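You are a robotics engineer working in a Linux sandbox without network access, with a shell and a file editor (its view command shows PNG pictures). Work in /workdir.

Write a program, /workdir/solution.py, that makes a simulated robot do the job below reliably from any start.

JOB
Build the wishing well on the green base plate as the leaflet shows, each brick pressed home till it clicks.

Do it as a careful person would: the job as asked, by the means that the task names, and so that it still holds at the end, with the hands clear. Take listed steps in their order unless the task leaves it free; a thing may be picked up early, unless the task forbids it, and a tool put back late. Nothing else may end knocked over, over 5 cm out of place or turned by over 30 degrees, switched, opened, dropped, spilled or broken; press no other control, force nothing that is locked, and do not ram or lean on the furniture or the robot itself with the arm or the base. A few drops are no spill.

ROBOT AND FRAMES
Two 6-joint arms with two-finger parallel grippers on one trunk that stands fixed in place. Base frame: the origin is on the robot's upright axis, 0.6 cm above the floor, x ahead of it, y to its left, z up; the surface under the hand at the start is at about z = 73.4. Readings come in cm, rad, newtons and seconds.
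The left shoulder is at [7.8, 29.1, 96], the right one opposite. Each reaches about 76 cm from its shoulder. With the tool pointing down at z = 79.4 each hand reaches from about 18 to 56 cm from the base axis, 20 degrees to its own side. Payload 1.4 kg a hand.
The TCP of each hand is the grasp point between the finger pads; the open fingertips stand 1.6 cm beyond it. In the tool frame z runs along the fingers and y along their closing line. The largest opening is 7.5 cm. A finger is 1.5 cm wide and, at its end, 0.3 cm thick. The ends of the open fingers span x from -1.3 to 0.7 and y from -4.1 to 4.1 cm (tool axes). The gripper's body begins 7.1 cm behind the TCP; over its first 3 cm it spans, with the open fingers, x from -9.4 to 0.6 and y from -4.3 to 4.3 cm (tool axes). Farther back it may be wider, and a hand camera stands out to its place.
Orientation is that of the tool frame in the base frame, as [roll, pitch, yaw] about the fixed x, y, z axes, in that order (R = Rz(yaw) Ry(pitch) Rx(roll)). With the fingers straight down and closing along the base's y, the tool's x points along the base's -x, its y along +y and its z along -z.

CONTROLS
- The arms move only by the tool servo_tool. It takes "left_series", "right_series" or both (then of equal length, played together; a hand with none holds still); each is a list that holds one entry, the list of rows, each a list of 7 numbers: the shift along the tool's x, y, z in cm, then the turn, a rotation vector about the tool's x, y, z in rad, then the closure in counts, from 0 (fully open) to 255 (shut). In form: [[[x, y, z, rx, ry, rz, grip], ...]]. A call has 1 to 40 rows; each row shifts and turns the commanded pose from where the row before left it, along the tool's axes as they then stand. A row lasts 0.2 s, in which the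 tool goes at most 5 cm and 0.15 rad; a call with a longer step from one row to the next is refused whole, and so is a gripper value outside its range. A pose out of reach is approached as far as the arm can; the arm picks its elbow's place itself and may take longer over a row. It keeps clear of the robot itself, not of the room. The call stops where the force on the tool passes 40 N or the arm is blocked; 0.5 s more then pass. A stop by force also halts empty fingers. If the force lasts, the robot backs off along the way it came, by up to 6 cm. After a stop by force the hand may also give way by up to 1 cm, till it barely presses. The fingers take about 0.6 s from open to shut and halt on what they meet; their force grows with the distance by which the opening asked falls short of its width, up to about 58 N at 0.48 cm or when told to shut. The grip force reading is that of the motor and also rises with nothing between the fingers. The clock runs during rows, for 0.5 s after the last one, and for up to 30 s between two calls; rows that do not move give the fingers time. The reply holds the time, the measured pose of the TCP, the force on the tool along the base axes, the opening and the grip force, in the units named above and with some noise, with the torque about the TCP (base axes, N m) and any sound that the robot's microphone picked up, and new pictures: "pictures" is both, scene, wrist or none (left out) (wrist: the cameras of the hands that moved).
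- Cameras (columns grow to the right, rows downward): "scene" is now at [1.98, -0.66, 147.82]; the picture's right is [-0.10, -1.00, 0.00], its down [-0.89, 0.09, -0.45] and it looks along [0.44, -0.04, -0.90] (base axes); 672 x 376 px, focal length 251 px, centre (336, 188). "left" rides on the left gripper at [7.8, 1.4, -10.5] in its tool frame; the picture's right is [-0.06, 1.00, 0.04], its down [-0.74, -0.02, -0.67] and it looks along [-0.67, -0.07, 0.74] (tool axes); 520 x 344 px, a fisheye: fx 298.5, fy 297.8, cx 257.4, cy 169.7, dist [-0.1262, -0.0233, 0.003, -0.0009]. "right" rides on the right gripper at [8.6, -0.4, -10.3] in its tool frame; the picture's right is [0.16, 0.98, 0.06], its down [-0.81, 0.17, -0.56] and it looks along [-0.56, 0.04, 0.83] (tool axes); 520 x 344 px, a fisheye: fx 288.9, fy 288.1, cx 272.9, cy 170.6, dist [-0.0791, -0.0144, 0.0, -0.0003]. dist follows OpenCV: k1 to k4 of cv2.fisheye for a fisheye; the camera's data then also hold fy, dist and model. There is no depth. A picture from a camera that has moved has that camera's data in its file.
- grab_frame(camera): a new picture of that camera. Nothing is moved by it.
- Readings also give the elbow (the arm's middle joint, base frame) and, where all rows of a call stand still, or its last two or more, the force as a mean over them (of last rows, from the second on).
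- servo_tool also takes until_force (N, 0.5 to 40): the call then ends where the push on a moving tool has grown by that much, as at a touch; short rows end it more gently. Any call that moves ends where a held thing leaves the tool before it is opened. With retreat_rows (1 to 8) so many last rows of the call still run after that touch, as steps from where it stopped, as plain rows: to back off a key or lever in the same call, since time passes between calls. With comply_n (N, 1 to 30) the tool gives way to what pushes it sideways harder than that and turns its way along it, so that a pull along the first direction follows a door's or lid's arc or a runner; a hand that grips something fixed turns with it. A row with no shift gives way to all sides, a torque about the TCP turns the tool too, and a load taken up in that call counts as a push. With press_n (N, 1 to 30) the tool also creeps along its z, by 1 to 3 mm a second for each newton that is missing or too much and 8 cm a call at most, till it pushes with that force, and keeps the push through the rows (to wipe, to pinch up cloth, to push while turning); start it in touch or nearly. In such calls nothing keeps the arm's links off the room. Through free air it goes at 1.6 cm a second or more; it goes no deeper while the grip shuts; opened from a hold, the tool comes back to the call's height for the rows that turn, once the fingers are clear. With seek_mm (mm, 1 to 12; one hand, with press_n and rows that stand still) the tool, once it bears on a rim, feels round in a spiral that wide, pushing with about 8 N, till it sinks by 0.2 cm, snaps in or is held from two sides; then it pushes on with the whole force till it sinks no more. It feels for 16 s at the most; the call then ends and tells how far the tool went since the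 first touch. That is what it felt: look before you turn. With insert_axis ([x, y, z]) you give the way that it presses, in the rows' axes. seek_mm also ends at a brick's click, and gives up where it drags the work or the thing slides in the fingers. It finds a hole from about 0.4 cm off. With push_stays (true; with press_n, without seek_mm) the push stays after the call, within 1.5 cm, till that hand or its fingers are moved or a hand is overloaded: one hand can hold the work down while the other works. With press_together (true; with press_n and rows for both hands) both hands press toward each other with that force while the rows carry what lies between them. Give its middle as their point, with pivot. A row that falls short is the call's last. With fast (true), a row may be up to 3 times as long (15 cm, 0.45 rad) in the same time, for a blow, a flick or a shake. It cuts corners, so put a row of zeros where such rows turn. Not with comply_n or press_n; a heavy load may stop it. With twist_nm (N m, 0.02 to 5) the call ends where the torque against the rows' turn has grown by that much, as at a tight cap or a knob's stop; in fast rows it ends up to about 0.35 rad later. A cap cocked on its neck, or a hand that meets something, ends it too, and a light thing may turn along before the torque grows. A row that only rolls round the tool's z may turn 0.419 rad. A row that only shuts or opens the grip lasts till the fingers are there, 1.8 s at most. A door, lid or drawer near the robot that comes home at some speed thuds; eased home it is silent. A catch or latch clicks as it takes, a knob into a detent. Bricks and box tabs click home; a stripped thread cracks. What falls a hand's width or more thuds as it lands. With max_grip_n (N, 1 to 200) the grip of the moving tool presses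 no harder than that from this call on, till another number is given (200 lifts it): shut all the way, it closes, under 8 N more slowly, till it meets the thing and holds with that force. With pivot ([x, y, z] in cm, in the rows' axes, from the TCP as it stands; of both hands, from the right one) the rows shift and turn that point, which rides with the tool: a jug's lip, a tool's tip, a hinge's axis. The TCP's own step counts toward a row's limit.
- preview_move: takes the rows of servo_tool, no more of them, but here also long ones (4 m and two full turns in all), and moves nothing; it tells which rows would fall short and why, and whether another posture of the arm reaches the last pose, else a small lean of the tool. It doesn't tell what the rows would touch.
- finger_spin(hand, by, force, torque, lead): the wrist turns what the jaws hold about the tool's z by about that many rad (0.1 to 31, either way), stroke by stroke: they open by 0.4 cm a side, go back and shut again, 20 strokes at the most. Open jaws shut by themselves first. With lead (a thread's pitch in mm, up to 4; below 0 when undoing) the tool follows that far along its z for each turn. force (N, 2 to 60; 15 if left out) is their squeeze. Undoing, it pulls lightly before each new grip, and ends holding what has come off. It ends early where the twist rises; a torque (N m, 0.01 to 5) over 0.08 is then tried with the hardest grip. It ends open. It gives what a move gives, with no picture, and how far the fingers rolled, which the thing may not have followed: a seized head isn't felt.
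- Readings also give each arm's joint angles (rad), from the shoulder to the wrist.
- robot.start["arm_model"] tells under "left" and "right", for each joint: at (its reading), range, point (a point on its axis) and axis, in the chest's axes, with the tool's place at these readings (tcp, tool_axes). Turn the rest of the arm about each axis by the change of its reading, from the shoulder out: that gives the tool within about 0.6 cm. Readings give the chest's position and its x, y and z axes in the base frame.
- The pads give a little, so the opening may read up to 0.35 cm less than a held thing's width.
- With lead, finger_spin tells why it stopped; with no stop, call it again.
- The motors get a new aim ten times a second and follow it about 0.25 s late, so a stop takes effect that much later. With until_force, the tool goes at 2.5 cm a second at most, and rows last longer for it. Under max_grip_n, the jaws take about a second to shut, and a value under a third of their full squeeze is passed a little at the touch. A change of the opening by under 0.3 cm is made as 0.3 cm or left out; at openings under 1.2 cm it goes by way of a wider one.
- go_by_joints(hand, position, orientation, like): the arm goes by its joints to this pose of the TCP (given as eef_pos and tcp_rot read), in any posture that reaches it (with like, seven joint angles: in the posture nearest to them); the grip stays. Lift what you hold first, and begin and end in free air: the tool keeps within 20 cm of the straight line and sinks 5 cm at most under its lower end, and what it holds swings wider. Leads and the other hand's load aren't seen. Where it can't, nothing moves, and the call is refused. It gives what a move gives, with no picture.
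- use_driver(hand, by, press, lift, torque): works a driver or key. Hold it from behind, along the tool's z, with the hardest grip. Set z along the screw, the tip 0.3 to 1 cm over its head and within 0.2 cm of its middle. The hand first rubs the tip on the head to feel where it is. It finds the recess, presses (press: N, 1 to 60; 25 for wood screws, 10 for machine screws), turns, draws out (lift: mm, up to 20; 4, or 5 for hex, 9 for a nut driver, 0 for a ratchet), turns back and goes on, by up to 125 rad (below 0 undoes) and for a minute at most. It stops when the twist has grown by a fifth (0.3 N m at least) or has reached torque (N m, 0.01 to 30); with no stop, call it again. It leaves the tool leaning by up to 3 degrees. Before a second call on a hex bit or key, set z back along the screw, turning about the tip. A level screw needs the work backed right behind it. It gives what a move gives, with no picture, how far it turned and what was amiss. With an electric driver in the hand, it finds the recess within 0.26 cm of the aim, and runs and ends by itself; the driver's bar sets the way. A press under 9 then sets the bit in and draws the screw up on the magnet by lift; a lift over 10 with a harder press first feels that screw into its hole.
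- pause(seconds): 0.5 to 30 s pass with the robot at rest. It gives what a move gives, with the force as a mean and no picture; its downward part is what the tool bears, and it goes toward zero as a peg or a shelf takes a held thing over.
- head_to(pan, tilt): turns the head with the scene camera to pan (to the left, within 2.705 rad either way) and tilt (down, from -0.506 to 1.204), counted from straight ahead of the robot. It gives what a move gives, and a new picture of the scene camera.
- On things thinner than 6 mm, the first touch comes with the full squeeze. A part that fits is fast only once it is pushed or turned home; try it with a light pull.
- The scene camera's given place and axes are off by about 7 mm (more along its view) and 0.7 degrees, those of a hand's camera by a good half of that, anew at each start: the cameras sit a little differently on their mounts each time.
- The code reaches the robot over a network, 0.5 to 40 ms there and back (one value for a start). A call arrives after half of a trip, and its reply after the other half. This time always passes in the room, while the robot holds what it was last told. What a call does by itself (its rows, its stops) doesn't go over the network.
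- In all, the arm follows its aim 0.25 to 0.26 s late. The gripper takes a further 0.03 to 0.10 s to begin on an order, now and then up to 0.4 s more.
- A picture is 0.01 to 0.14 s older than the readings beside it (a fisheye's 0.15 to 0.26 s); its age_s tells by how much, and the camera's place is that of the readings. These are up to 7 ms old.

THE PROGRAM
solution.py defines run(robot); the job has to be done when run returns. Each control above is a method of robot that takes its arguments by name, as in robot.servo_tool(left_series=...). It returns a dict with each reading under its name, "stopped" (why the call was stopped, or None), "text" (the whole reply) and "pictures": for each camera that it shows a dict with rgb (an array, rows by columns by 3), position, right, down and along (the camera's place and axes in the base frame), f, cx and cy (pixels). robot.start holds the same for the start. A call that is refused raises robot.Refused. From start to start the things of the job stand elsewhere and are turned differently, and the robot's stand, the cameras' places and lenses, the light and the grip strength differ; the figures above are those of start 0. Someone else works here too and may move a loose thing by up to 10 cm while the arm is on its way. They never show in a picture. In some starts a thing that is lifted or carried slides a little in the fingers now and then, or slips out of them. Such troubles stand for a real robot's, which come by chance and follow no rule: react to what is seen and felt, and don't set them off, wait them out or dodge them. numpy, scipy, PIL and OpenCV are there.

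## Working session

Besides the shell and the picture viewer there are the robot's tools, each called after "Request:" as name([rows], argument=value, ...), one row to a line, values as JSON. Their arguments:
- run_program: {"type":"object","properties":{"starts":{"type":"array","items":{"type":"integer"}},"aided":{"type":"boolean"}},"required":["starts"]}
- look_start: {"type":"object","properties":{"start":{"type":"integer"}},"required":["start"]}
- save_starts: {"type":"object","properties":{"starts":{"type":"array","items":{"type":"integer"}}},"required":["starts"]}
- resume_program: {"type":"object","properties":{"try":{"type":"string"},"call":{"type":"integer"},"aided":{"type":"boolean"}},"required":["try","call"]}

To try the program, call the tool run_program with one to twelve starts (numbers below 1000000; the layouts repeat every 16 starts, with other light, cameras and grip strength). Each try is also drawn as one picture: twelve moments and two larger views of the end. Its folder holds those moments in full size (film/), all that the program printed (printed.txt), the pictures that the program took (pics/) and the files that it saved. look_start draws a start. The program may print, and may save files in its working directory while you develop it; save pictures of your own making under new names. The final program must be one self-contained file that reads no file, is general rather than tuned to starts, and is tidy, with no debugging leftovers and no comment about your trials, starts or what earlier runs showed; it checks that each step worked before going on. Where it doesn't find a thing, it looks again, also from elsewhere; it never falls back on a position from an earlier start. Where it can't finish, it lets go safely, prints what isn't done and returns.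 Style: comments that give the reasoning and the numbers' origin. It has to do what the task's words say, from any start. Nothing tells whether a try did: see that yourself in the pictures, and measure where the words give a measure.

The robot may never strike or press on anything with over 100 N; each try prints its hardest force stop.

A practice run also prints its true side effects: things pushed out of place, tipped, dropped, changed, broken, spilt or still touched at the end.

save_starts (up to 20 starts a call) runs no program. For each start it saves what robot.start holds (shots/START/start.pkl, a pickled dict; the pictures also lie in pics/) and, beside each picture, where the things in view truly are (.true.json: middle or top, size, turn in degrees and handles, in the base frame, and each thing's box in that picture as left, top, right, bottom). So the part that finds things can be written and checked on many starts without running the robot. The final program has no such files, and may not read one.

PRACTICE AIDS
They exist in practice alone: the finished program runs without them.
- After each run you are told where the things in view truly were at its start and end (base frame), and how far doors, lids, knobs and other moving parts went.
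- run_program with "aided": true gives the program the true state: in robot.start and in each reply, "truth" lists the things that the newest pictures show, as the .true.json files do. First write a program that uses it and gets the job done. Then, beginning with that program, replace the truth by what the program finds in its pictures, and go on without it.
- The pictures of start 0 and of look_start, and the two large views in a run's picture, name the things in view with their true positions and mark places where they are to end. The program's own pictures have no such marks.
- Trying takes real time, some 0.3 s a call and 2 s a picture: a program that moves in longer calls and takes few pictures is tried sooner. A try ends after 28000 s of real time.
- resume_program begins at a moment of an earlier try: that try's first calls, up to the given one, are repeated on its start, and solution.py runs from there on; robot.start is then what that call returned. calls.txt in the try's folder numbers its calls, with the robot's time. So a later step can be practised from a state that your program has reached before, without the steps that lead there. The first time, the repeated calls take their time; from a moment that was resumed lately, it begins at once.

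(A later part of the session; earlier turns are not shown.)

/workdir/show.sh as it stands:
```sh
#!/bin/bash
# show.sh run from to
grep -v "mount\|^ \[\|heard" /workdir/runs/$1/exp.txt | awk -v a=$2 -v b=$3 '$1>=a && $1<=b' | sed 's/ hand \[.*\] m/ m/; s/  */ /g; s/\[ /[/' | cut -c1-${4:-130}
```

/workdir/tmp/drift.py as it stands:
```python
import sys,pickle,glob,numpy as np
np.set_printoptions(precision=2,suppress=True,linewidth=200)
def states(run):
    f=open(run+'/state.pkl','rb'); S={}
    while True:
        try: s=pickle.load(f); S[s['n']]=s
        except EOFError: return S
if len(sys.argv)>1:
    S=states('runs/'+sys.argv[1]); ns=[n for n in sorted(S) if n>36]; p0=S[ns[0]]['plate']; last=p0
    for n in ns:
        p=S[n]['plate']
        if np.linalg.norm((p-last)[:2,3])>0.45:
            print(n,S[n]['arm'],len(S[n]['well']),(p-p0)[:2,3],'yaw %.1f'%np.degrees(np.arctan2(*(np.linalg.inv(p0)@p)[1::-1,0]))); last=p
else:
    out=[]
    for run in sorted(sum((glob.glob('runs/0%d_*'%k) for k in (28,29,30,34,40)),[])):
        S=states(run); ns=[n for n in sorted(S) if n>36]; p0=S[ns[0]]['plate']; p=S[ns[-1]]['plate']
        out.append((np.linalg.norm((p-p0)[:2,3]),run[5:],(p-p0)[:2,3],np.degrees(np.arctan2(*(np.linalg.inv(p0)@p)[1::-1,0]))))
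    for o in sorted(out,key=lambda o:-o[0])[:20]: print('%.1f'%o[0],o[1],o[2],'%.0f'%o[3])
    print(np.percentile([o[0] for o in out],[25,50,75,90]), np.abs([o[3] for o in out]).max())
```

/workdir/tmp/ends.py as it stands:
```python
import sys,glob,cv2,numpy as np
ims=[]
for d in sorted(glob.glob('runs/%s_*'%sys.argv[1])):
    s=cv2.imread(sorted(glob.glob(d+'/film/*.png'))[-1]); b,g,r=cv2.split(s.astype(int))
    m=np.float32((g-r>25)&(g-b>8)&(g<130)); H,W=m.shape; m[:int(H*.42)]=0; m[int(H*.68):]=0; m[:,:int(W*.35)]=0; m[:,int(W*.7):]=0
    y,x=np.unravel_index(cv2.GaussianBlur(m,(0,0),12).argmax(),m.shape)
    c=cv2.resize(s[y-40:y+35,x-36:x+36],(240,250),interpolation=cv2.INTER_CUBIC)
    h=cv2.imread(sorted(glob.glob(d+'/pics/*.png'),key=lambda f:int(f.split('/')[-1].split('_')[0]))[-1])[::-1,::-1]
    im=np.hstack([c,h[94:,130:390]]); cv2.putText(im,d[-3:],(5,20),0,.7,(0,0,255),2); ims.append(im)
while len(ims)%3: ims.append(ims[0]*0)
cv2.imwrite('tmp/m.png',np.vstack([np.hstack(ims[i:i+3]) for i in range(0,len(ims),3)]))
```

Request:
run_program(starts=[217,233,228,198,225,249,244,241,245,247,254,243])

```text
start 217: the program ran to its end; ended at 1425 s after 992 calls; force stops 0; side effects: none; picture: runs/044_start217/film.png
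truly, at the start (base frame, cm): green base plate middle [41.8, -11.8, 75.5], turned -79.0 degrees; blue two-by-two building tile middle [53.6, -21.5, 75.3], turned -54.0 degrees; grey two-by-six brick middle [47.7, -38.8, 76.1], turned -72.0 degrees; grey two-by-six brick middle [55.9, 15.7, 76.1], turned 41.0 degrees; grey two-by-two brick middle [53.1, -0.4, 76.1], turned -16.0 degrees; grey two-by-two brick middle [52.7, -29.9, 76.1], turned -179.0 degrees; white round brick middle [32.1, 27.0, 75.6], turned 177.0 degrees; white round brick middle [57.6, 30.5, 75.6], turned 156.0 degrees; pink round brick middle [45.2, -22.9, 76.1], turned 17.0 degrees; pink round brick middle [53.8, -6.8, 76.1], turned 173.0 degrees; brown two-by-six building plate middle [34.7, -26.8, 75.5], turned -109.0 degrees; purple two-by-two brick middle [33.6, -40.9, 76.1], turned -73.0 degrees; purple two-by-two sloped brick middle [39.7, 20.7, 76.1], turned 129.0 degrees; purple two-by-two sloped brick middle [30.9, 5.5, 75.6], turned -129.0 degrees; purple two-by-two sloped brick middle [46.4, 23.9, 76.1], turned 168.0 degrees; purple two-by-two sloped brick middle [30.5, 15.4, 75.6], turned 102.0 degrees
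truly, at the end (base frame, cm): green base plate middle [41.3, -12.7, 75.5], turned -82.0 degrees; blue two-by-two building tile middle [41.3, -12.7, 75.9], turned -82.0 degrees; grey two-by-six brick middle [38.1, -13.2, 76.8], turned 98.0 degrees; grey two-by-six brick middle [44.5, -12.2, 76.8], turned -82.0 degrees; grey two-by-two brick middle [40.8, -9.5, 76.8], turned -81.0 degrees; white round brick middle [40.8, -9.5, 78.7], turned 98.0 degrees; pink round brick middle [40.8, -9.5, 80.6], turned -172.0 degrees; brown two-by-six building plate middle [41.3, -12.7, 81.9], turned -82.0 degrees; purple two-by-two sloped brick middle [41.5, -14.3, 85.1], turned -82.0 degrees; purple two-by-two sloped brick middle [41.8, -15.9, 83.2], turned -82.0 degrees; purple two-by-two sloped brick middle [41.0, -11.1, 85.1], turned 98.0 degrees; purple two-by-two sloped brick middle [40.8, -9.5, 83.2], turned 98.0 degrees; yellow round brick middle [41.3, -12.7, 87.0], turned -172.0 degrees
The wishing well is built.

start 233: the program ran to its end; ended at 1427 s after 970 calls; force stops 0; side effects: none; picture: runs/044_start233/film.png
truly, at the start (base frame, cm): green base plate middle [41.8, -11.8, 75.5], turned -79.0 degrees; blue two-by-two building tile middle [53.6, -21.5, 75.3], turned -54.0 degrees; grey two-by-six brick middle [47.7, -38.8, 76.1], turned -72.0 degrees; grey two-by-six brick middle [55.9, 15.7, 76.1], turned 41.0 degrees; grey two-by-two brick middle [53.1, -0.4, 76.1], turned -16.0 degrees; grey two-by-two brick middle [52.7, -29.9, 76.1], turned -179.0 degrees; white round brick middle [32.1, 27.0, 75.6], turned 177.0 degrees; white round brick middle [57.6, 30.5, 75.6], turned 156.0 degrees; pink round brick middle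 [45.2, -22.9, 76.1], turned 17.0 degrees; pink round brick middle [53.8, -6.8, 76.1], turned 173.0 degrees; brown two-by-six building plate middle [34.7, -26.8, 75.5], turned -109.0 degrees; purple two-by-two brick middle [33.6, -40.9, 76.1], turned -73.0 degrees; purple two-by-two sloped brick middle [39.7, 20.7, 76.1], turned 129.0 degrees; purple two-by-two sloped brick middle [30.9, 5.5, 75.6], turned -129.0 degrees; purple two-by-two sloped brick middle [46.4, 23.9, 76.1], turned 168.0 degrees; purple two-by-two sloped brick middle [30.5, 15.4, 75.6], turned 102.0 degrees
truly, at the end (base frame, cm): green base plate middle [41.3, -12.2, 75.5], turned -82.0 degrees; blue two-by-two building tile middle [41.3, -12.2, 75.9], turned -82.0 degrees; grey two-by-six brick middle [38.1, -12.6, 76.8], turned 98.0 degrees; grey two-by-six brick middle [44.5, -11.7, 76.8], turned -82.0 degrees; grey two-by-two brick middle [40.9, -9.0, 76.8], turned -82.0 degrees; white round brick middle [40.9, -9.0, 78.7], turned 98.0 degrees; white round brick middle [41.7, -15.4, 78.7], turned 8.0 degrees; pink round brick middle [40.9, -9.0, 80.6], turned -172.0 degrees; brown two-by-six building plate middle [41.3, -12.2, 81.9], turned -82.0 degrees; purple two-by-two brick middle [41.3, -12.2, 83.2], turned 8.0 degrees; purple two-by-two sloped brick middle [41.5, -13.8, 85.1], turned -82.0 degrees; purple two-by-two sloped brick middle [41.7, -15.4, 83.2], turned -82.0 degrees; purple two-by-two sloped brick middle [41.0, -10.6, 85.1], turned 98.0 degrees; purple two-by-two sloped brick middle [40.8, -9.0, 83.2], turned 98.0 degrees; yellow round brick middle [41.2, -12.2, 87.0], turned -172.0 degrees
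The wishing well is built.

start 228: the program ran to its end; ended at 1606 s after 1146 calls; force stops 1, the hardest at 40 N; side effects: none; picture: runs/044_start228/film.png
truly, at the start (base frame, cm): green base plate middle [53.6, -14.9, 74.5], turned 99.0 degrees; blue two-by-two building tile middle [65.4, -23.2, 74.3], turned 12.0 degrees; grey two-by-six brick middle [66.0, -41.8, 75.1], turned -166.0 degrees; grey two-by-six brick middle [53.9, 32.3, 74.6], turned -107.0 degrees; grey two-by-two brick middle [47.3, -4.0, 75.1], turned -80.0 degrees; grey two-by-two brick middle [51.8, -44.6, 75.1], turned 112.0 degrees; white round brick middle [45.2, 18.3, 75.1], turned -57.0 degrees; white round brick middle [41.0, 32.0, 74.6], turned 35.0 degrees; pink round brick middle [60.6, -31.3, 75.1], turned -83.0 degrees; pink round brick middle [48.4, 13.4, 75.1], turned 70.0 degrees; brown two-by-six building plate middle [49.3, -32.2, 74.5], turned -73.0 degrees; purple two-by-two brick middle [64.6, -15.6, 75.1], turned -155.0 degrees; purple two-by-two sloped brick middle [57.4, -28.0, 75.1], turned 37.0 degrees; purple two-by-two sloped brick middle [59.8, 1.8, 75.1], turned -166.0 degrees; purple two-by-two sloped brick middle [46.3, 7.6, 75.1], turned -104.0 degrees; purple two-by-two sloped brick middle [63.2, 21.0, 75.1], turned 126.0 degrees
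truly, at the end (base frame, cm): green base plate middle [53.4, -15.5, 74.5], turned 99.0 degrees; blue two-by-two building tile middle [53.4, -15.5, 74.9], turned 9.0 degrees; grey two-by-six brick middle [52.9, -12.3, 75.8], turned -171.0 degrees; grey two-by-six brick middle [53.9, -18.6, 75.8], turned 9.0 degrees; grey two-by-two brick middle [50.3, -16.0, 75.8], turned 9.0 degrees; grey two-by-two brick middle [56.6, -15.0, 75.8], turned -171.0 degrees; white round brick middle [50.3, -16.0, 77.7], turned 9.0 degrees; white round brick middle [56.6, -15.0, 77.7], turned 9.0 degrees; pink round brick middle [56.6, -15.0, 79.6], turned 99.0 degrees; brown two-by-six building plate middle [53.4, -15.5, 80.9], turned 9.0 degrees; purple two-by-two sloped brick middle [56.6, -15.0, 82.2], turned 9.0 degrees; purple two-by-two sloped brick middle [51.8, -15.8, 84.1], turned -171.0 degrees; purple two-by-two sloped brick middle [50.3, -16.0, 82.2], turned -171.0 degrees; yellow round brick middle [53.4, -15.5, 86.0], turned 9.0 degrees
The wishing well is built.

start 198: the program ran to its end; ended at 1453 s after 1012 calls; force stops 1, the hardest at 40 N; side effects: none; picture: runs/044_start198/film.png
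truly, at the start (base frame, cm): green base plate middle [44.6, -6.3, 75.0], turned 110.0 degrees; blue two-by-two building tile middle [57.2, -10.5, 74.8], turned 21.0 degrees; grey two-by-six brick middle [56.7, -33.0, 75.7], turned -130.0 degrees; grey two-by-six brick middle [40.9, 20.1, 75.7], turned 20.0 degrees; grey two-by-two brick middle [59.9, -22.7, 75.7], turned -137.0 degrees; grey two-by-two brick middle [48.1, -35.8, 75.7], turned -26.0 degrees; white round brick middle [27.7, 21.2, 75.2], turned 102.0 degrees; white round brick middle [28.8, 15.1, 75.2], turned -105.0 degrees; pink round brick middle [54.2, 20.6, 75.7], turned -154.0 degrees; pink round brick middle [38.3, 9.3, 75.7], turned 120.0 degrees; brown two-by-six building plate middle [41.0, -26.4, 75.0], turned -81.0 degrees; purple two-by-two brick middle [39.9, 27.7, 75.7], turned -87.0 degrees; purple two-by-two sloped brick middle [56.0, 11.8, 75.7], turned -157.0 degrees; purple two-by-two sloped brick middle [49.7, -18.8, 75.7], turned 13.0 degrees; purple two-by-two sloped brick middle [57.6, 5.7, 75.7], turned -27.0 degrees; purple two-by-two sloped brick middle [30.9, 37.2, 75.2], turned 39.0 degrees
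truly, at the end (base frame, cm): green base plate middle [43.5, -7.5, 75.0], turned 105.0 degrees; blue two-by-two building tile middle [43.5, -7.5, 75.5], turned 15.0 degrees; grey two-by-six brick middle [46.6, -6.6, 76.3], turned -75.0 degrees; grey two-by-six brick middle [40.4, -8.3, 76.3], turned -75.0 degrees; grey two-by-two brick middle [42.7, -4.4, 76.3], turned -165.0 degrees; grey two-by-two brick middle [44.3, -10.6, 76.3], turned 15.0 degrees; white round brick middle [42.7, -4.4, 78.2], turned -165.0 degrees; white round brick middle [44.3, -10.6, 78.2], turned -165.0 degrees; pink round brick middle [42.7, -4.4, 80.2], turned -165.0 degrees; pink round brick middle [44.4, -10.5, 80.2], turned 105.0 degrees; brown two-by-six building plate middle [43.5, -7.5, 81.5], turned 105.0 degrees; purple two-by-two brick middle [43.5, -7.5, 82.7], turned -75.0 degrees; purple two-by-two sloped brick middle [43.1, -5.9, 84.7], turned 105.0 degrees; purple two-by-two sloped brick middle [42.7, -4.4, 82.7], turned 105.0 degrees; purple two-by-two sloped brick middle [44.4, -10.5, 82.7], turned -75.0 degrees; purple two-by-two sloped brick middle [43.9, -9.0, 84.7], turned -75.0 degrees
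The wishing well is built.

start 225: the program ran to its end; ended at 1415 s after 1013 calls; force stops 2, the hardest at 40 N; side effects: none; picture: runs/044_start225/film.png
truly, at the start (base frame, cm): green base plate middle [49.9, -16.6, 75.6], turned 161.0 degrees; blue two-by-two building tile middle [52.4, -28.1, 75.3], turned -99.0 degrees; grey two-by-six brick middle [41.8, -46.5, 76.2], turned -71.0 degrees; grey two-by-six brick middle [58.8, 14.8, 76.2], turned -34.0 degrees; grey two-by-two brick middle [50.3, -4.2, 76.2], turned 159.0 degrees; grey two-by-two brick middle [48.2, -47.4, 76.2], turned -70.0 degrees; white round brick middle [48.9, 11.0, 76.2], turned 11.0 degrees; white round brick middle [42.0, 12.2, 76.2], turned -61.0 degrees; pink round brick middle [59.4, -0.2, 76.2], turned 122.0 degrees; pink round brick middle [58.8, -25.2, 76.2], turned 133.0 degrees; brown two-by-six building plate middle [39.6, -30.9, 75.6], turned -74.0 degrees; purple two-by-two brick middle [51.3, 18.9, 76.2], turned -53.0 degrees; purple two-by-two sloped brick middle [30.0, -29.0, 75.7], turned -54.0 degrees; purple two-by-two sloped brick middle [33.1, -4.8, 75.7], turned -151.0 degrees; purple two-by-two sloped brick middle [51.4, 26.9, 75.7], turned 68.0 degrees; purple two-by-two sloped brick middle [34.3, 25.9, 75.7], turned -153.0 degrees
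truly, at the end (base frame, cm): green base plate middle [49.2, -16.6, 75.6], turned 160.0 degrees; grey two-by-six brick middle [48.1, -19.6, 76.8], turned -20.0 degrees; grey two-by-six brick middle [50.3, -13.6, 76.8], turned -20.0 degrees; grey two-by-two brick middle [46.2, -15.5, 76.8], turned 160.0 degrees; white round brick middle [46.2, -15.5, 78.8], turned -20.0 degrees; purple two-by-two sloped brick middle [46.2, -15.5, 83.2], turned 160.0 degrees; purple two-by-two sloped brick middle [50.7, -17.1, 85.2], turned -20.0 degrees; purple two-by-two sloped brick middle [47.7, -16.0, 85.2], turned 160.0 degrees; yellow round brick middle [49.2, -16.6, 87.1], turned 70.0 degrees
The wishing well is built.

start 249: the program ran to its end; ended at 1756 s after 1297 calls; force stops 0; side effects: none; picture: runs/044_start249/film.png
truly, at the start (base frame, cm): green base plate middle [41.8, -11.8, 75.5], turned -79.0 degrees; blue two-by-two building tile middle [53.6, -21.5, 75.3], turned -54.0 degrees; grey two-by-six brick middle [47.7, -38.8, 76.1], turned -72.0 degrees; grey two-by-six brick middle [55.9, 15.7, 76.1], turned 41.0 degrees; grey two-by-two brick middle [53.1, -0.4, 76.1], turned -16.0 degrees; grey two-by-two brick middle [52.7, -29.9, 76.1], turned -179.0 degrees; white round brick middle [32.1, 27.0, 75.6], turned 177.0 degrees; white round brick middle [57.6, 30.5, 75.6], turned 156.0 degrees; pink round brick middle [45.2, -22.9, 76.1], turned 17.0 degrees; pink round brick middle [53.8, -6.8, 76.1], turned 173.0 degrees; brown two-by-six building plate middle [34.7, -26.8, 75.5], turned -109.0 degrees; purple two-by-two brick middle [33.6, -40.9, 76.1], turned -73.0 degrees; purple two-by-two sloped brick middle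 [39.7, 20.7, 76.1], turned 129.0 degrees; purple two-by-two sloped brick middle [30.9, 5.5, 75.6], turned -129.0 degrees; purple two-by-two sloped brick middle [46.4, 23.9, 76.1], turned 168.0 degrees; purple two-by-two sloped brick middle [30.5, 15.4, 75.6], turned 102.0 degrees
truly, at the end (base frame, cm): green base plate middle [44.5, -16.4, 75.5], turned -56.0 degrees; grey two-by-six brick middle [41.8, -18.2, 76.8], turned 124.0 degrees; grey two-by-six brick middle [47.1, -14.6, 76.8], turned -56.0 degrees; grey two-by-two brick middle [42.7, -13.7, 76.8], turned -56.0 degrees; purple two-by-two sloped brick middle [45.4, -17.7, 85.1], turned -56.0 degrees; purple two-by-two sloped brick middle [42.7, -13.7, 83.2], turned 124.0 degrees; purple two-by-two sloped brick middle [43.6, -15.1, 85.1], turned 124.0 degrees; yellow round brick middle [44.5, -16.4, 87.0], turned 34.0 degrees
The wishing well is built.

start 244: the program ran to its end; ended at 1535 s after 1103 calls; force stops 0; side effects: none; picture: runs/044_start244/film.png
truly, at the start (base frame, cm): green base plate middle [53.6, -14.9, 74.5], turned 99.0 degrees; blue two-by-two building tile middle [65.4, -23.2, 74.3], turned 12.0 degrees; grey two-by-six brick middle [66.0, -41.8, 75.1], turned -166.0 degrees; grey two-by-six brick middle [53.9, 32.2, 74.6], turned -107.0 degrees; grey two-by-two brick middle [47.3, -4.0, 75.1], turned -80.0 degrees; grey two-by-two brick middle [51.8, -44.6, 75.1], turned 112.0 degrees; white round brick middle [45.2, 18.3, 75.1], turned -57.0 degrees; white round brick middle [41.1, 32.0, 74.6], turned 35.0 degrees; pink round brick middle [60.6, -31.3, 75.1], turned -83.0 degrees; pink round brick middle [48.4, 13.4, 75.1], turned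 70.0 degrees; brown two-by-six building plate middle [49.3, -32.2, 74.5], turned -73.0 degrees; purple two-by-two brick middle [64.6, -15.6, 75.1], turned -155.0 degrees; purple two-by-two sloped brick middle [57.4, -28.0, 75.1], turned 37.0 degrees; purple two-by-two sloped brick middle [59.8, 1.8, 75.1], turned -166.0 degrees; purple two-by-two sloped brick middle [46.3, 7.6, 75.1], turned -104.0 degrees; purple two-by-two sloped brick middle [63.2, 21.0, 75.1], turned 126.0 degrees
truly, at the end (base frame, cm): green base plate middle [52.4, -15.9, 74.5], turned 99.0 degrees; grey two-by-six brick middle [51.9, -12.8, 75.8], turned -171.0 degrees; grey two-by-six brick middle [52.9, -19.1, 75.8], turned 9.0 degrees; grey two-by-two brick middle [49.2, -16.4, 75.8], turned 9.0 degrees; white round brick middle [49.2, -16.4, 77.7], turned 99.0 degrees; white round brick middle [55.5, -15.4, 77.7], turned 99.0 degrees; pink round brick middle [49.2, -16.4, 79.6], turned 9.0 degrees; pink round brick middle [55.5, -15.4, 79.6], turned 99.0 degrees; brown two-by-six building plate middle [52.4, -15.9, 80.9], turned 9.0 degrees; purple two-by-two sloped brick middle [55.5, -15.4, 82.2], turned 9.0 degrees; purple two-by-two sloped brick middle [50.8, -16.2, 84.1], turned -171.0 degrees; purple two-by-two sloped brick middle [49.2, -16.4, 82.2], turned -171.0 degrees; yellow round brick middle [52.4, -15.9, 86.0], turned 9.0 degrees
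The wishing well is built.

start 241: the program ran to its end; ended at 1374 s after 1047 calls; force stops 1, the hardest at 40 N; side effects: none; picture: runs/044_start241/film.png
truly, at the start (base frame, cm): green base plate middle [49.9, -16.6, 75.6], turned 161.0 degrees; blue two-by-two building tile middle [52.4, -28.1, 75.3], turned -99.0 degrees; grey two-by-six brick middle [41.8, -46.5, 76.2], turned -71.0 degrees; grey two-by-six brick middle [58.8, 14.8, 76.2], turned -34.0 degrees; grey two-by-two brick middle [50.3, -4.2, 76.2], turned 159.0 degrees; grey two-by-two brick middle [48.2, -47.4, 76.2], turned -70.0 degrees; white round brick middle [48.9, 11.0, 76.2], turned 11.0 degrees; white round brick middle [42.0, 12.2, 76.2], turned -61.0 degrees; pink round brick middle [59.4, -0.2, 76.2], turned 122.0 degrees; pink round brick middle [58.8, -25.2, 76.2], turned 133.0 degrees; brown two-by-six building plate middle [39.6, -30.9, 75.6], turned -74.0 degrees; purple two-by-two brick middle [51.3, 18.9, 76.2], turned -53.0 degrees; purple two-by-two sloped brick middle [30.0, -29.0, 75.7], turned -54.0 degrees; purple two-by-two sloped brick middle [33.1, -4.8, 75.7], turned -151.0 degrees; purple two-by-two sloped brick middle [51.4, 26.9, 75.7], turned 68.0 degrees; purple two-by-two sloped brick middle [34.3, 25.9, 75.7], turned -153.0 degrees
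truly, at the end (base frame, cm): green base plate middle [49.7, -17.4, 75.6], turned 142.0 degrees; grey two-by-six brick middle [47.8, -19.9, 76.8], turned -38.0 degrees; grey two-by-six brick middle [51.7, -14.9, 76.8], turned -38.0 degrees; grey two-by-two brick middle [52.2, -19.4, 76.8], turned 142.0 degrees; grey two-by-two brick middle [47.2, -15.4, 76.8], turned 52.0 degrees; white round brick middle [52.2, -19.4, 78.8], turned 52.0 degrees; white round brick middle [47.2, -15.4, 78.8], turned -38.0 degrees; pink round brick middle [52.2, -19.4, 80.7], turned 52.0 degrees; pink round brick middle [47.2, -15.4, 80.7], turned 142.0 degrees; brown two-by-six building plate middle [49.7, -17.4, 82.0], turned -38.0 degrees; purple two-by-two brick middle [49.7, -17.4, 83.2], turned -128.0 degrees; purple two-by-two sloped brick middle [52.2, -19.4, 83.2], turned -38.0 degrees; purple two-by-two sloped brick middle [47.2, -15.4, 83.2], turned 142.0 degrees; purple two-by-two sloped brick middle [51.0, -18.4, 85.2], turned -38.0 degrees; purple two-by-two sloped brick middle [48.4, -16.4, 85.2], turned 142.0 degrees; yellow round brick middle [49.7, -17.4, 87.1], turned 52.0 degrees
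The wishing well is built.

start 245: the program ran to its end; ended at 1605 s after 1179 calls; force stops 0; side effects: none; picture: runs/044_start245/film.png
truly, at the start (base frame, cm): green base plate middle [48.7, -16.4, 74.3], turned 100.0 degrees; blue two-by-two building tile middle [47.0, -27.5, 74.1], turned -110.0 degrees; grey two-by-six brick middle [40.6, -45.2, 75.0], turned 98.0 degrees; grey two-by-six brick middle [61.9, 6.9, 75.0], turned 94.0 degrees; grey two-by-two brick middle [58.4, -4.1, 75.0], turned 158.0 degrees; grey two-by-two brick middle [48.8, -50.8, 75.0], turned 180.0 degrees; white round brick middle [39.5, 28.7, 74.5], turned 25.0 degrees; white round brick middle [60.1, -22.2, 75.0], turned 170.0 degrees; pink round brick middle [49.6, -40.1, 75.0], turned 38.0 degrees; pink round brick middle [58.6, 19.6, 75.0], turned -156.0 degrees; brown two-by-six building plate middle [41.0, -32.9, 74.3], turned -90.0 degrees; purple two-by-two brick middle [35.2, 13.3, 74.5], turned -73.0 degrees; purple two-by-two sloped brick middle [51.3, -0.3, 75.0], turned 25.0 degrees; purple two-by-two sloped brick middle [33.2, 3.2, 74.5], turned -165.0 degrees; purple two-by-two sloped brick middle [48.5, 17.6, 75.0], turned 76.0 degrees; purple two-by-two sloped brick middle [46.4, 10.9, 75.0], turned 12.0 degrees
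truly, at the end (base frame, cm): green base plate middle [48.0, -16.3, 74.3], turned 100.0 degrees; grey two-by-six brick middle [48.6, -19.5, 75.6], turned -170.0 degrees; grey two-by-six brick middle [47.4, -13.2, 75.6], turned 10.0 degrees; grey two-by-two brick middle [44.9, -16.9, 75.6], turned 10.0 degrees; white round brick middle [44.9, -16.9, 77.5], turned 100.0 degrees; purple two-by-two sloped brick middle [44.9, -16.9, 82.0], turned -170.0 degrees; purple two-by-two sloped brick middle [46.4, -16.7, 83.9], turned -170.0 degrees; yellow round brick middle [48.0, -16.4, 85.9], turned -170.0 degrees
The wishing well is built.

start 247: the program ran to its end; ended at 1563 s after 1137 calls; force stops 0; side effects: none; picture: runs/044_start247/film.png
truly, at the start (base frame, cm): green base plate middle [47.0, -15.1, 75.3], turned 22.0 degrees; blue two-by-two building tile middle [52.9, -29.3, 75.0], turned 84.0 degrees; grey two-by-six brick middle [37.2, -46.6, 75.9], turned 90.0 degrees; grey two-by-six brick middle [56.3, 25.7, 75.4], turned -1.0 degrees; grey two-by-two brick middle [44.4, 18.9, 75.9], turned 104.0 degrees; grey two-by-two brick middle [31.3, -42.1, 75.4], turned 13.0 degrees; white round brick middle [53.5, -42.1, 75.9], turned 14.0 degrees; white round brick middle [42.6, 9.0, 75.9], turned -51.0 degrees; pink round brick middle [61.4, 15.5, 75.9], turned 167.0 degrees; pink round brick middle [42.3, 0.4, 75.9], turned 111.0 degrees; brown two-by-six building plate middle [38.5, -32.0, 75.3], turned -84.0 degrees; purple two-by-two brick middle [43.1, 28.5, 75.4], turned -39.0 degrees; purple two-by-two sloped brick middle [50.8, -0.1, 75.9], turned -18.0 degrees; purple two-by-two sloped brick middle [63.3,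 3.2, 75.9], turned -69.0 degrees; purple two-by-two sloped brick middle [44.3, -30.2, 75.9], turned 55.0 degrees; purple two-by-two sloped brick middle [36.9, 20.6, 75.4], turned -28.0 degrees
truly, at the end (base frame, cm): green base plate middle [46.7, -15.1, 75.3], turned 20.0 degrees; blue two-by-two building tile middle [46.7, -15.1, 75.7], turned 110.0 degrees; grey two-by-six brick middle [45.6, -12.1, 76.5], turned -160.0 degrees; grey two-by-six brick middle [47.8, -18.1, 76.6], turned 20.0 degrees; grey two-by-two brick middle [49.7, -14.0, 76.5], turned 20.0 degrees; grey two-by-two brick middle [43.7, -16.2, 76.5], turned -70.0 degrees; white round brick middle [43.7, -16.2, 78.5], turned 20.0 degrees; purple two-by-two sloped brick middle [48.2, -14.6, 84.9], turned 20.0 degrees; purple two-by-two sloped brick middle [45.2, -15.6, 84.9], turned -160.0 degrees; purple two-by-two sloped brick middle [43.7, -16.2, 82.9], turned -160.0 degrees; yellow round brick middle [46.7, -15.1, 86.8], turned -160.0 degrees
The wishing well is built.

start 254: the program ran to its end; ended at 1736 s after 1256 calls; force stops 1, the hardest at 40 N; side effects: none; picture: runs/044_start254/film.png
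truly, at the start (base frame, cm): green base plate middle [51.7, -16.6, 74.3], turned 81.0 degrees; blue two-by-two building tile middle [66.0, -34.1, 74.1], turned 0.0 degrees; grey two-by-six brick middle [61.0, -47.4, 74.9], turned 92.0 degrees; grey two-by-six brick middle [50.9, 9.7, 74.9], turned -143.0 degrees; grey two-by-two brick middle [63.1, 1.4, 74.9], turned -152.0 degrees; grey two-by-two brick middle [49.7, -5.6, 74.9], turned 151.0 degrees; white round brick middle [39.5, 12.0, 74.4], turned 106.0 degrees; white round brick middle [61.6, 25.4, 74.4], turned 101.0 degrees; pink round brick middle [67.8, -7.6, 74.9], turned -141.0 degrees; pink round brick middle [68.4, 8.0, 74.9], turned -178.0 degrees; brown two-by-six building plate middle [47.9, -30.9, 74.3], turned -101.0 degrees; purple two-by-two brick middle [48.9, 14.5, 74.9], turned 108.0 degrees; purple two-by-two sloped brick middle [39.1, -40.1, 74.4], turned 115.0 degrees; purple two-by-two sloped brick middle [51.6, -50.9, 74.9], turned -165.0 degrees; purple two-by-two sloped brick middle [64.2, -25.5, 74.9], turned -145.0 degrees; purple two-by-two sloped brick middle [50.6, 24.3, 74.4], turned 127.0 degrees
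truly, at the end (base frame, cm): green base plate middle [51.9, -16.9, 74.3], turned 76.0 degrees; grey two-by-six brick middle [52.7, -13.8, 75.6], turned 166.0 degrees; grey two-by-six brick middle [51.2, -20.1, 75.6], turned 166.0 degrees; grey two-by-two brick middle [48.8, -16.2, 75.6], turned 166.0 degrees; purple two-by-two sloped brick middle [48.8, -16.2, 82.0], turned 166.0 degrees; purple two-by-two sloped brick middle [50.3, -16.6, 83.9], turned 167.0 degrees; yellow round brick middle [51.9, -17.0, 85.8], turned -104.0 degrees
The wishing well is built.

start 243: the program ran to its end; ended at 1391 s after 949 calls; force stops 0; side effects: none; picture: runs/044_start243/film.png
truly, at the start (base frame, cm): green base plate middle [33.0, -20.2, 75.4], turned -1.0 degrees; blue two-by-two building tile middle [41.4, -30.9, 75.2], turned 47.0 degrees; grey two-by-six brick middle [28.2, -46.9, 76.0], turned 70.0 degrees; grey two-by-six brick middle [43.1, 11.4, 76.0], turned -106.0 degrees; grey two-by-two brick middle [36.8, 9.8, 76.0], turned 115.0 degrees; grey two-by-two brick middle [44.3, -16.1, 76.0], turned -99.0 degrees; white round brick middle [52.1, 19.9, 75.5], turned -37.0 degrees; white round brick middle [41.0, -39.3, 76.0], turned 156.0 degrees; pink round brick middle [47.2, -33.5, 76.0], turned -35.0 degrees; pink round brick middle [51.5, 5.9, 76.0], turned 46.0 degrees; brown two-by-six building plate middle [28.1, -33.6, 75.4], turned -91.0 degrees; purple two-by-two brick middle [37.9, 0.4, 76.0], turned -9.0 degrees; purple two-by-two sloped brick middle [34.3, -46.7, 76.0], turned 2.0 degrees; purple two-by-two sloped brick middle [31.5, -5.6, 76.0], turned -133.0 degrees; purple two-by-two sloped brick middle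 [24.3, 16.7, 75.5], turned -158.0 degrees; purple two-by-two sloped brick middle [41.6, 22.0, 75.5], turned -92.0 degrees
truly, at the end (base frame, cm): green base plate middle [32.2, -19.9, 75.4], turned -2.0 degrees; blue two-by-two building tile middle [32.2, -19.9, 75.8], turned 88.0 degrees; grey two-by-six brick middle [29.0, -19.8, 76.7], turned -92.0 degrees; grey two-by-six brick middle [35.4, -20.1, 76.7], turned -92.0 degrees; grey two-by-two brick middle [32.1, -23.1, 76.6], turned 88.0 degrees; grey two-by-two brick middle [32.3, -16.7, 76.6], turned 178.0 degrees; white round brick middle [32.3, -16.7, 78.6], turned -2.0 degrees; white round brick middle [32.0, -23.1, 78.6], turned 178.0 degrees; pink round brick middle [32.0, -23.1, 80.5], turned -2.0 degrees; pink round brick middle [32.3, -16.7, 80.5], turned -2.0 degrees; brown two-by-six building plate middle [32.2, -19.9, 81.8], turned 88.0 degrees; purple two-by-two brick middle [32.1, -19.9, 83.1], turned -2.0 degrees; purple two-by-two sloped brick middle [32.3, -16.7, 83.1], turned 88.0 degrees; purple two-by-two sloped brick middle [32.0, -23.1, 83.1], turned -92.0 degrees; purple two-by-two sloped brick middle [32.1, -21.5, 85.0], turned -92.0 degrees; purple two-by-two sloped brick middle [32.2, -18.3, 85.0], turned 88.0 degrees
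The wishing well is built.
```

```bash
cd /workdir; grep -E "TROUBLE|REGRASP|FOREIGN|JAMMED|ON TOP|thud|PRESSER|SLID|relocate" runs/044_*/exp.txt | sed 's/runs.044_start//; s/.exp.txt//; s/  */ /g' | cut -c1-140; for s in 249 241; do echo $s; python tmp/drift.py 044_start$s; done; python tmp/ends.py 044
```

```text
198: 81 REGRASP
198:147 PRESSER right 10
198:283 TROUBLE the right arm stopped (stopped in row 5 (right hand): the force on the tool passed its limit at 40 N (the readings are from 
198:396 miss [-1.0 0.2 1.2|-0.6 0.2 0.8] hand [ 0.1 -0.0 -0.4| 0.3 1.3 -0.3] m0.27 SLID
198:553 ON TOP
198:575 PRESSER right 10
198:757 PRESSER left 15
198:776 TROUBLE the purple slope is not where it was
198:981 PRESSER right 15
217:192 PRESSER right 10
217:329 PRESSER right -5
217:511 ON TOP
217:624 REGRASP
217:734 PRESSER left 20
217:831 PRESSER right 10
217:915 PRESSER right 5
217:977 PRESSER right 5
225: 96 REGRASP
225:189 TROUBLE the right arm stopped (stopped in row 2 (right hand): the force on the tool passed its limit at 40 N (the readings are from 
225:462 PRESSER right 5
225:697 TROUBLE the right arm stopped (stopped in row 4 (right hand): the force on the tool passed its limit at 40 N (the readings are from 
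225:744 TROUBLE the purple slope is not where it was
225:851 ON TOP
228:300 TROUBLE the right arm stopped (stopped in row 8 (right hand): the force on the tool passed its limit at 40 N (the readings are from 
228:458 PRESSER right 0
228:715 PRESSER right 15
233:224 PRESSER right 10
233:229 REGRASP
233:253 REGRASP
233:408 PRESSER right -5
233:460 PRESSER right 10
233:838 PRESSER right 10
233:921 PRESSER right 5
241:830 ON TOP
241:847 ON TOP
241:875 ON TOP
241:894 ON TOP
241:1036 PRESSER right 15
241:1044 TROUBLE the right arm stopped (stopped in row 6 (right hand): the force on the tool passed its limit at 40 N (the readings are from
243:202 PRESSER right 5
243:255 TROUBLE the grey 2x2 brick is not where it was
243:411 TROUBLE the left arm stopped (out of reach)
243:502 PRESSER right 10
243:719 PRESSER right 5
243:841 PRESSER right 0
243:914 ON TOP
244:382 relocate 1.05 [-0.47 0.16 -0.09]
244:852 PRESSER right 10
245:459 PRESSER right 10
245:535 ON TOP
245:891 TROUBLE the purple slope does not come to rest over its seat
245:916 relocate 1.04 [ 0.77 0.25 -0.06]
245:930 relocate 1.05 [ 0.4 0.02 -0.01]
245:942 relocate 1.03 [ 1.39 0.16 -0.08]
247:241 PRESSER right -5
247:547 PRESSER right 10
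247:933 ON TOP
249:204 PRESSER right 10
249:372 PRESSER right -5
249:602 PRESSER right 20
249:719 ON TOP
249:742 ON TOP
249:771 miss [ 0.1 -2.2 12.3| 1.1 3.6 -4.9] hand [-3.2 -1.0 -9.4|-0.2 3.3 2.8] m0.40 SLID
249:771 ON TOP
249:776 miss [ 3.5 -5.1 20.7| 2.6 -7.2 -7.0] hand [-5.8 -2.4 -5.3|-1.1 -9.0 1.6] m0.20 SLID
249:778 miss [ 7.4 -5.4 38.6| 3.7 -12.2 -8.8] hand [-5.8 -1.8 -9.3|-2.4 -11.8 3.9] m0.19 SLID
249:782 miss [ 9.4 -2.5 27.2|-0.7 -7.2 -0.0] hand [ 3.7 0.3 8.9| 0.9 -6.2 0.1] m0.19 SLID
249:858 TROUBLE the purple slope does not find its studs
249:967 PRESSER right 5
249:1050 PRESSER right 5
249:1077 REGRASP
249:1268 PRESSER right 10
254:179 PRESSER right 10
254:181 REGRASP
254:328 REGRASP
254:542 TROUBLE the right arm stopped (stopped in row 6 (right hand): the force on the tool passed its limit at 40 N (the readings are from 
254:701 PRESSER right 10
254:795 TROUBLE the brown 2x6 plate is not where it was
254:1091 ON TOP
249
303 right 4 [-0.46 -0.2 ] yaw 0.0
465 right 7 [-0.39 -0.66] yaw -4.2
617 right 10 [ 0.1  -0.46] yaw -2.6
736 right 12 [-0.07 -0.89] yaw 1.0
771 right 12 [ 0.19 -1.27] yaw 9.0
778 right 12 [ 0.27 -2.14] yaw 13.8
784 right 12 [ 1.01 -3.22] yaw 19.3
790 right 12 [ 1.7  -3.84] yaw 20.6
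816 right 12 [ 1.28 -4.49] yaw 20.8
847 right 12 [ 1.36 -4.96] yaw 20.6
854 right 12 [ 1.88 -4.61] yaw 20.1
1093 right 14 [ 2.32 -4.95] yaw 20.2
1107 right 14 [ 2.75 -4.55] yaw 20.6
241
84 right 1 [-0.09 -0.48] yaw 2.9
340 right 4 [ 0.05 -0.93] yaw 0.4
431 right 7 [-0.14 -1.35] yaw -0.6
564 right 10 [-0.46 -1.01] yaw -1.5
659 right 12 [-0.02 -1.15] yaw -2.5
979 right 15 [-0.45 -0.95] yaw -4.1
```

View /workdir/tmp/m.png

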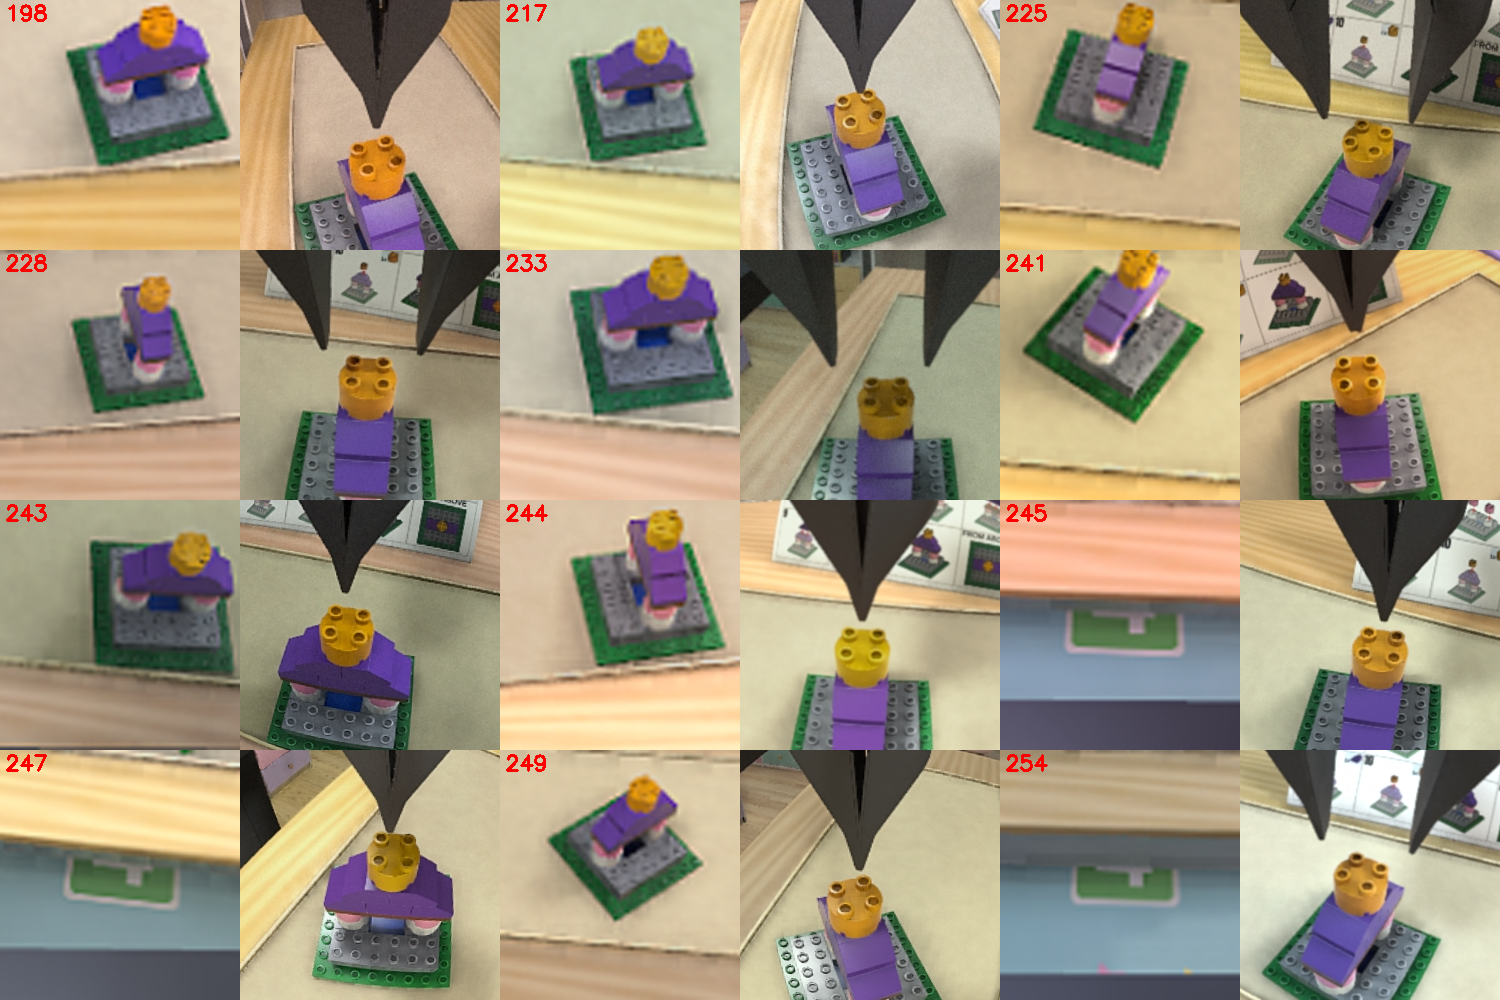

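```bash
cd /workdir && sh show.sh 044_start249 670 800 100 | grep -vE "hover|refine|down|shut"; echo; sh show.sh 044_start241 785 925 100 | grep -vE "hover|refine|down|shut"
```

```text
672 press 13 [] [-0.4 -0.5 -1.2]
676 check [-0.2 -0.1 0.0|-0.0 0.5 0.1] rawz 0.1 m0.77 ['click']
676 STEP 8 purple slope t=967 cost 0.9 [29.62 15.52 74.92]
678 grasp right 15 0 cost 1.1 seat
693 load [-2.0 -0.1 0.7|-0.1 0.3 -0.5] m0.44
695 miss [4.0 0.8 37.7| 0.6 0.4 -0.0] m0.49
697 miss [3.4 -2.1 29.9|-0.4 0.0 -0.3] m0.47
703 miss [1.6 -0.5 3.9|-0.5 -1.0 -0.5] m0.28
703 rests [1.3 -0.5 4.2]
705 slide 0 0.8 [-2.4 1.6 -0.4]
707 miss [1.3 -0.0 3.8| 0.1 -0.5 -0.9] m0.29
707 rests [0.9 -0.1 4.2]
711 slide 1 1.7 [0.6 2.6 0.2]
713 miss [0.9 -0.3 3.9| 0.1 -0.1 -1.3] m0.32
713 rests [0.5 -0.3 4.2]
716 press 23 [] [-0.8 -1.7 -3.7]
719 miss [0.4 -0.6 2.9| 0.0 -0.1 -2.2] m0.35
719 sunk 0.9
719 ON TOP
722 slide 0 1.2 [2.3 1.6 -0.4]
726 miss [0.3 -0.6 3.0| 0.2 0.2 -2.1] m0.31
726 rests [0.2 -0.6 3. ]
729 slide 0 1.2 [-2. 1.9 -0.1]
731 miss [-0.1 -0.7 3.1| 0.2 0.6 -2.5] m0.30
731 rests [0. -0.7 3. ]
734 slide 1 1.2 [-1.6 2.9 -0.1]
736 miss [-0.3 -0.8 3.3| 0.5 0.4 -3.0] m0.27
736 rests [0.1 -0.8 3. ]
739 press 23 [] [-1.7 -0.7 -3.5]
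742 miss [-0.4 -0.9 3.1| 0.7 0.3 -3.2] m0.28
742 sunk 0.2
742 ON TOP
748 slide 0 3 [2.4 2. -0.4]
751 miss [-0.5 -0.8 3.2| 0.3 0.6 -2.8] m0.26
751 rests [0.1 -0.8 2.7]
755 slide 0 1.7 [-1. 2.7 -0.2]
757 miss [-0.2 -0.7 3.1| 0.3 0.2 -2.4] m0.20
757 rests [-0. -0.7 3. ]
763 slide 1 3 [-0.3 2. -0.1]
765 miss [-0.2 -0.6 3.2| 0.1 0.2 -2.1] m0.20
765 rests [0.1 -0.6 3. ]
768 press 23 [] [-1.4 -1.2 -3.5]
771 miss [0.1 -2.2 12.3| 1.1 3.6 -4.9] m0.40 SLID
771 sunk -9.1
771 ON TOP
772 slide 0 0.4 [-12.2 4.6 2.2]
776 well sure 0.98 jump 0.9
776 miss [3.5 -5.1 20.7| 2.6 -7.2 -7.0] m0.20 SLID
776 rests [3.5 -5.1 20.7]
778 miss [7.4 -5.4 38.6| 3.7 -12.2 -8.8] m0.19 SLID
782 well sure 0.97 jump 1.0
782 miss [9.4 -2.5 27.2|-0.7 -7.2 -0.0] m0.19 SLID
782 rests [9.4 -2.5 27.2]
784 miss [7.6 1.1 36.0|-0.9 -2.0 -0.2] m0.15
788 miss [10.4 2.8 30.7|-0.3 -0.2 6.5] m0.20
788 rests [10.4 2.8 30.7]
790 miss [5.1 0.2 40.2|-0.6 -1.0 3.8] m0.20
794 miss [3.3 -0.9 34.0| 0.5 -0.3 0.9] m0.25
794 rests [3.3 -0.9 34. ]
798 slide 0 1.7 [-1.2 4.1 -0.2]

793 STEP 9 purple slope t=1065 cost 0.5 [43.11 3.4 75.86]
797 grasp right 10 0 cost 0.5 seat
811 load [0.1 -0.3 0.2|-0.0 -0.5 -0.1] m0.68
813 miss [2.8 -0.2 18.0|-0.6 0.4 1.9] m0.55
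815 miss [-1.8 -0.8 10.7|-0.4 0.9 0.2] m0.58
819 miss [-1.0 -0.1 3.2|-1.0 0.6 0.8] m0.55
819 rests [-0.5 -0. 3.9]
822 slide 0 1.2 [1.8 -0.8 0. ]
824 miss [-0.9 -0.3 3.1|-0.4 0.5 -0.1] m0.55
824 rests [-0.3 -0.2 3.9]
827 press 23 [] [0.2 -0.3 -5. ]
830 miss [-1.0 -0.4 3.0|-0.8 0.9 0.2] m0.54
830 sunk 0.1
830 ON TOP
833 slide 0 1.2 [-1.1 2.2 -0.2]
836 miss [-0.9 -0.3 3.3|-0.3 0.5 0.2] m0.56
836 rests [-0.4 -0.3 3.9]
839 slide 0 1.2 [1.6 0.9 0. ]
841 miss [-0.8 -0.3 3.3|-0.4 0.5 0.2] m0.56
841 rests [-0.3 -0.3 3.9]
844 press 23 [] [-0.3 0.4 -5.2]
847 miss [-0.9 -0.3 3.3|-0.4 1.2 0.3] m0.55
847 sunk 0.0
847 ON TOP
850 slide 0 1.2 [-0.6 2.2 0.1]
853 miss [-0.8 0.2 3.1| 0.2 0.9 -0.1] m0.55
853 rests [-0.1 0.3 3.9]
856 slide 0 1.2 [1.5 -2.6 -0.2]
858 miss [-0.2 -1.4 3.1|-0.0 0.3 -0.3] m0.55
858 rests [0.7 -1.4 4.2]
860 slide 0 0.8 [-1.7 2.6 -0. ]
862 miss [-0.7 -1.3 2.9|-0.3 0.5 0.9] m0.51
862 rests [0.4 -1.2 4.2]
867 slide 1 2.3 [-0.3 3.3 -0.1]
869 miss [-0.2 -0.7 3.3| 0.1 0.5 0.6] m0.55
869 rests [0.1 -0.7 3.6]
872 press 23 [] [-1.1 1.5 -4.9]
875 miss [-0.3 -0.7 3.0|-0.3 1.3 0.8] m0.52
875 sunk 0.3
875 ON TOP
878 slide 0 1.2 [-1.3 1.8 -0.3]
881 miss [-0.3 -0.8 3.2| 0.1 0.7 0.5] m0.54
881 rests [0.1 -0.8 3.6]
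886 slide 0 2.3 [-0.1 3.7 -0.2]
888 miss [0.0 -0.5 3.5| 0.2 0.6 0.4] m0.57
888 rests [0.1 -0.5 3.6]
891 press 23 [] [-0.9 2.2 -4.7]
894 miss [-0.4 -0.5 3.0| 0.4 1.3 0.4] m0.52
894 sunk 0.5
894 ON TOP
896 slide 0 0.8 [-1.6 2. -0.3]
900 check [-0.0 -0.1 3.6|-0.6 2.6 0.2] rawz 3.5 m0.63 []
907 press 25 ['click'] [-0.2 -0.4 -8.8]
911 check [0.1 -0.1 0.0| 0.1 -0.9 0.7] rawz -0.7 m0.62 ['click']
911 STEP 9 purple slope t=1198 cost 5.3 [50.4 26.82 75.39]
914 grasp left 10 0 cost 5.3 [43.06 3.47 75.13]
922 ground 0.10 F 4.6 True
```

```bash
cd /workdir && sh show.sh 044_start245 855 945 110 | grep -vE "hover|refine|down|shut"; grep -B3 -A3 "out of reach" runs/044_start243/exp.txt | cut -c1-250
```

```text
857 press 13 ['click'] [-2.1 0.1 -1.5]
861 check [0.2 -0.0 0.9|-0.1 -1.4 0.2] rawz -0.6 m0.66 ['click']
861 STEP 9 purple slope t=1193 cost 3.9 [47.92 11.05 74.93]
863 grasp right 25 0 cost 2.7 seat
879 load [0.0 -0.1 0.0|-0.2 1.0 -0.0] m0.64
881 miss [3.6 0.2 19.8|-0.6 1.2 -0.7] m0.54
883 miss [5.1 -1.2 12.0|-0.4 -0.1 -0.7] m0.55
885 miss [5.9 -0.3 11.6|-0.1 -0.4 -0.8] m0.58
887 miss [5.7 -0.8 12.3|-0.1 -0.5 -0.0] m0.57
889 miss [5.3 -0.2 11.8| 0.1 -0.5 -0.4] m0.57
891 miss [4.7 -0.4 11.8| 0.0 -0.5 -0.3] m0.57
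891 TROUBLE the purple slope does not come to rest over its seat
913 raked [-1.53 -0.47 0. ] [0.09 0.06 -0.06] [-1.06 -0.29 -0.35]
916 relocate 1.04 [0.77 0.25 -0.06]
927 raked [-1.53 -0.46 0. ] [-0.03 0.04 -0.37] [-0.81 -0.32 -0.02]
930 relocate 1.05 [0.4 0.02 -0.01]
939 raked [-1.53 -0.46 0. ] [0.03 -0.1 -0.02] [-1.42 -0.48 -0.74]
942 relocate 1.03 [1.39 0.16 -0.08]
942 STEP 9 purple slope t=1282 cost 4.6 [48.68 10.06 75.04]
944 grasp right 25 0 cost 4.4 seat
407    slide 0 1.2 [-1.5  1.1  0.2]
409    miss [-0.5 -1.6  2.6|-0.1 -0.1  1.0] hand [-0.2 -0.1  0.3|-0.5 -0.1 -0.3] m0.40
409     rests [ 0.2 -0.1  3.9]
411       !  left hand out of reach, approached as far as the arm can: row 4 (row 4: the arm would meet the robot's body; short by 0.3 cm and 0.0 rad) | heard: click
411 TROUBLE the left arm stopped (out of reach)
418    check [ 0.0 -0.1  0.6|-0.3  0.4  0.3] rawz 0.5 m0.65 ['pop', 'click']
427       !  heard: click
427    press 13 ['click'] [-1.5  0.6 -2.1]
```

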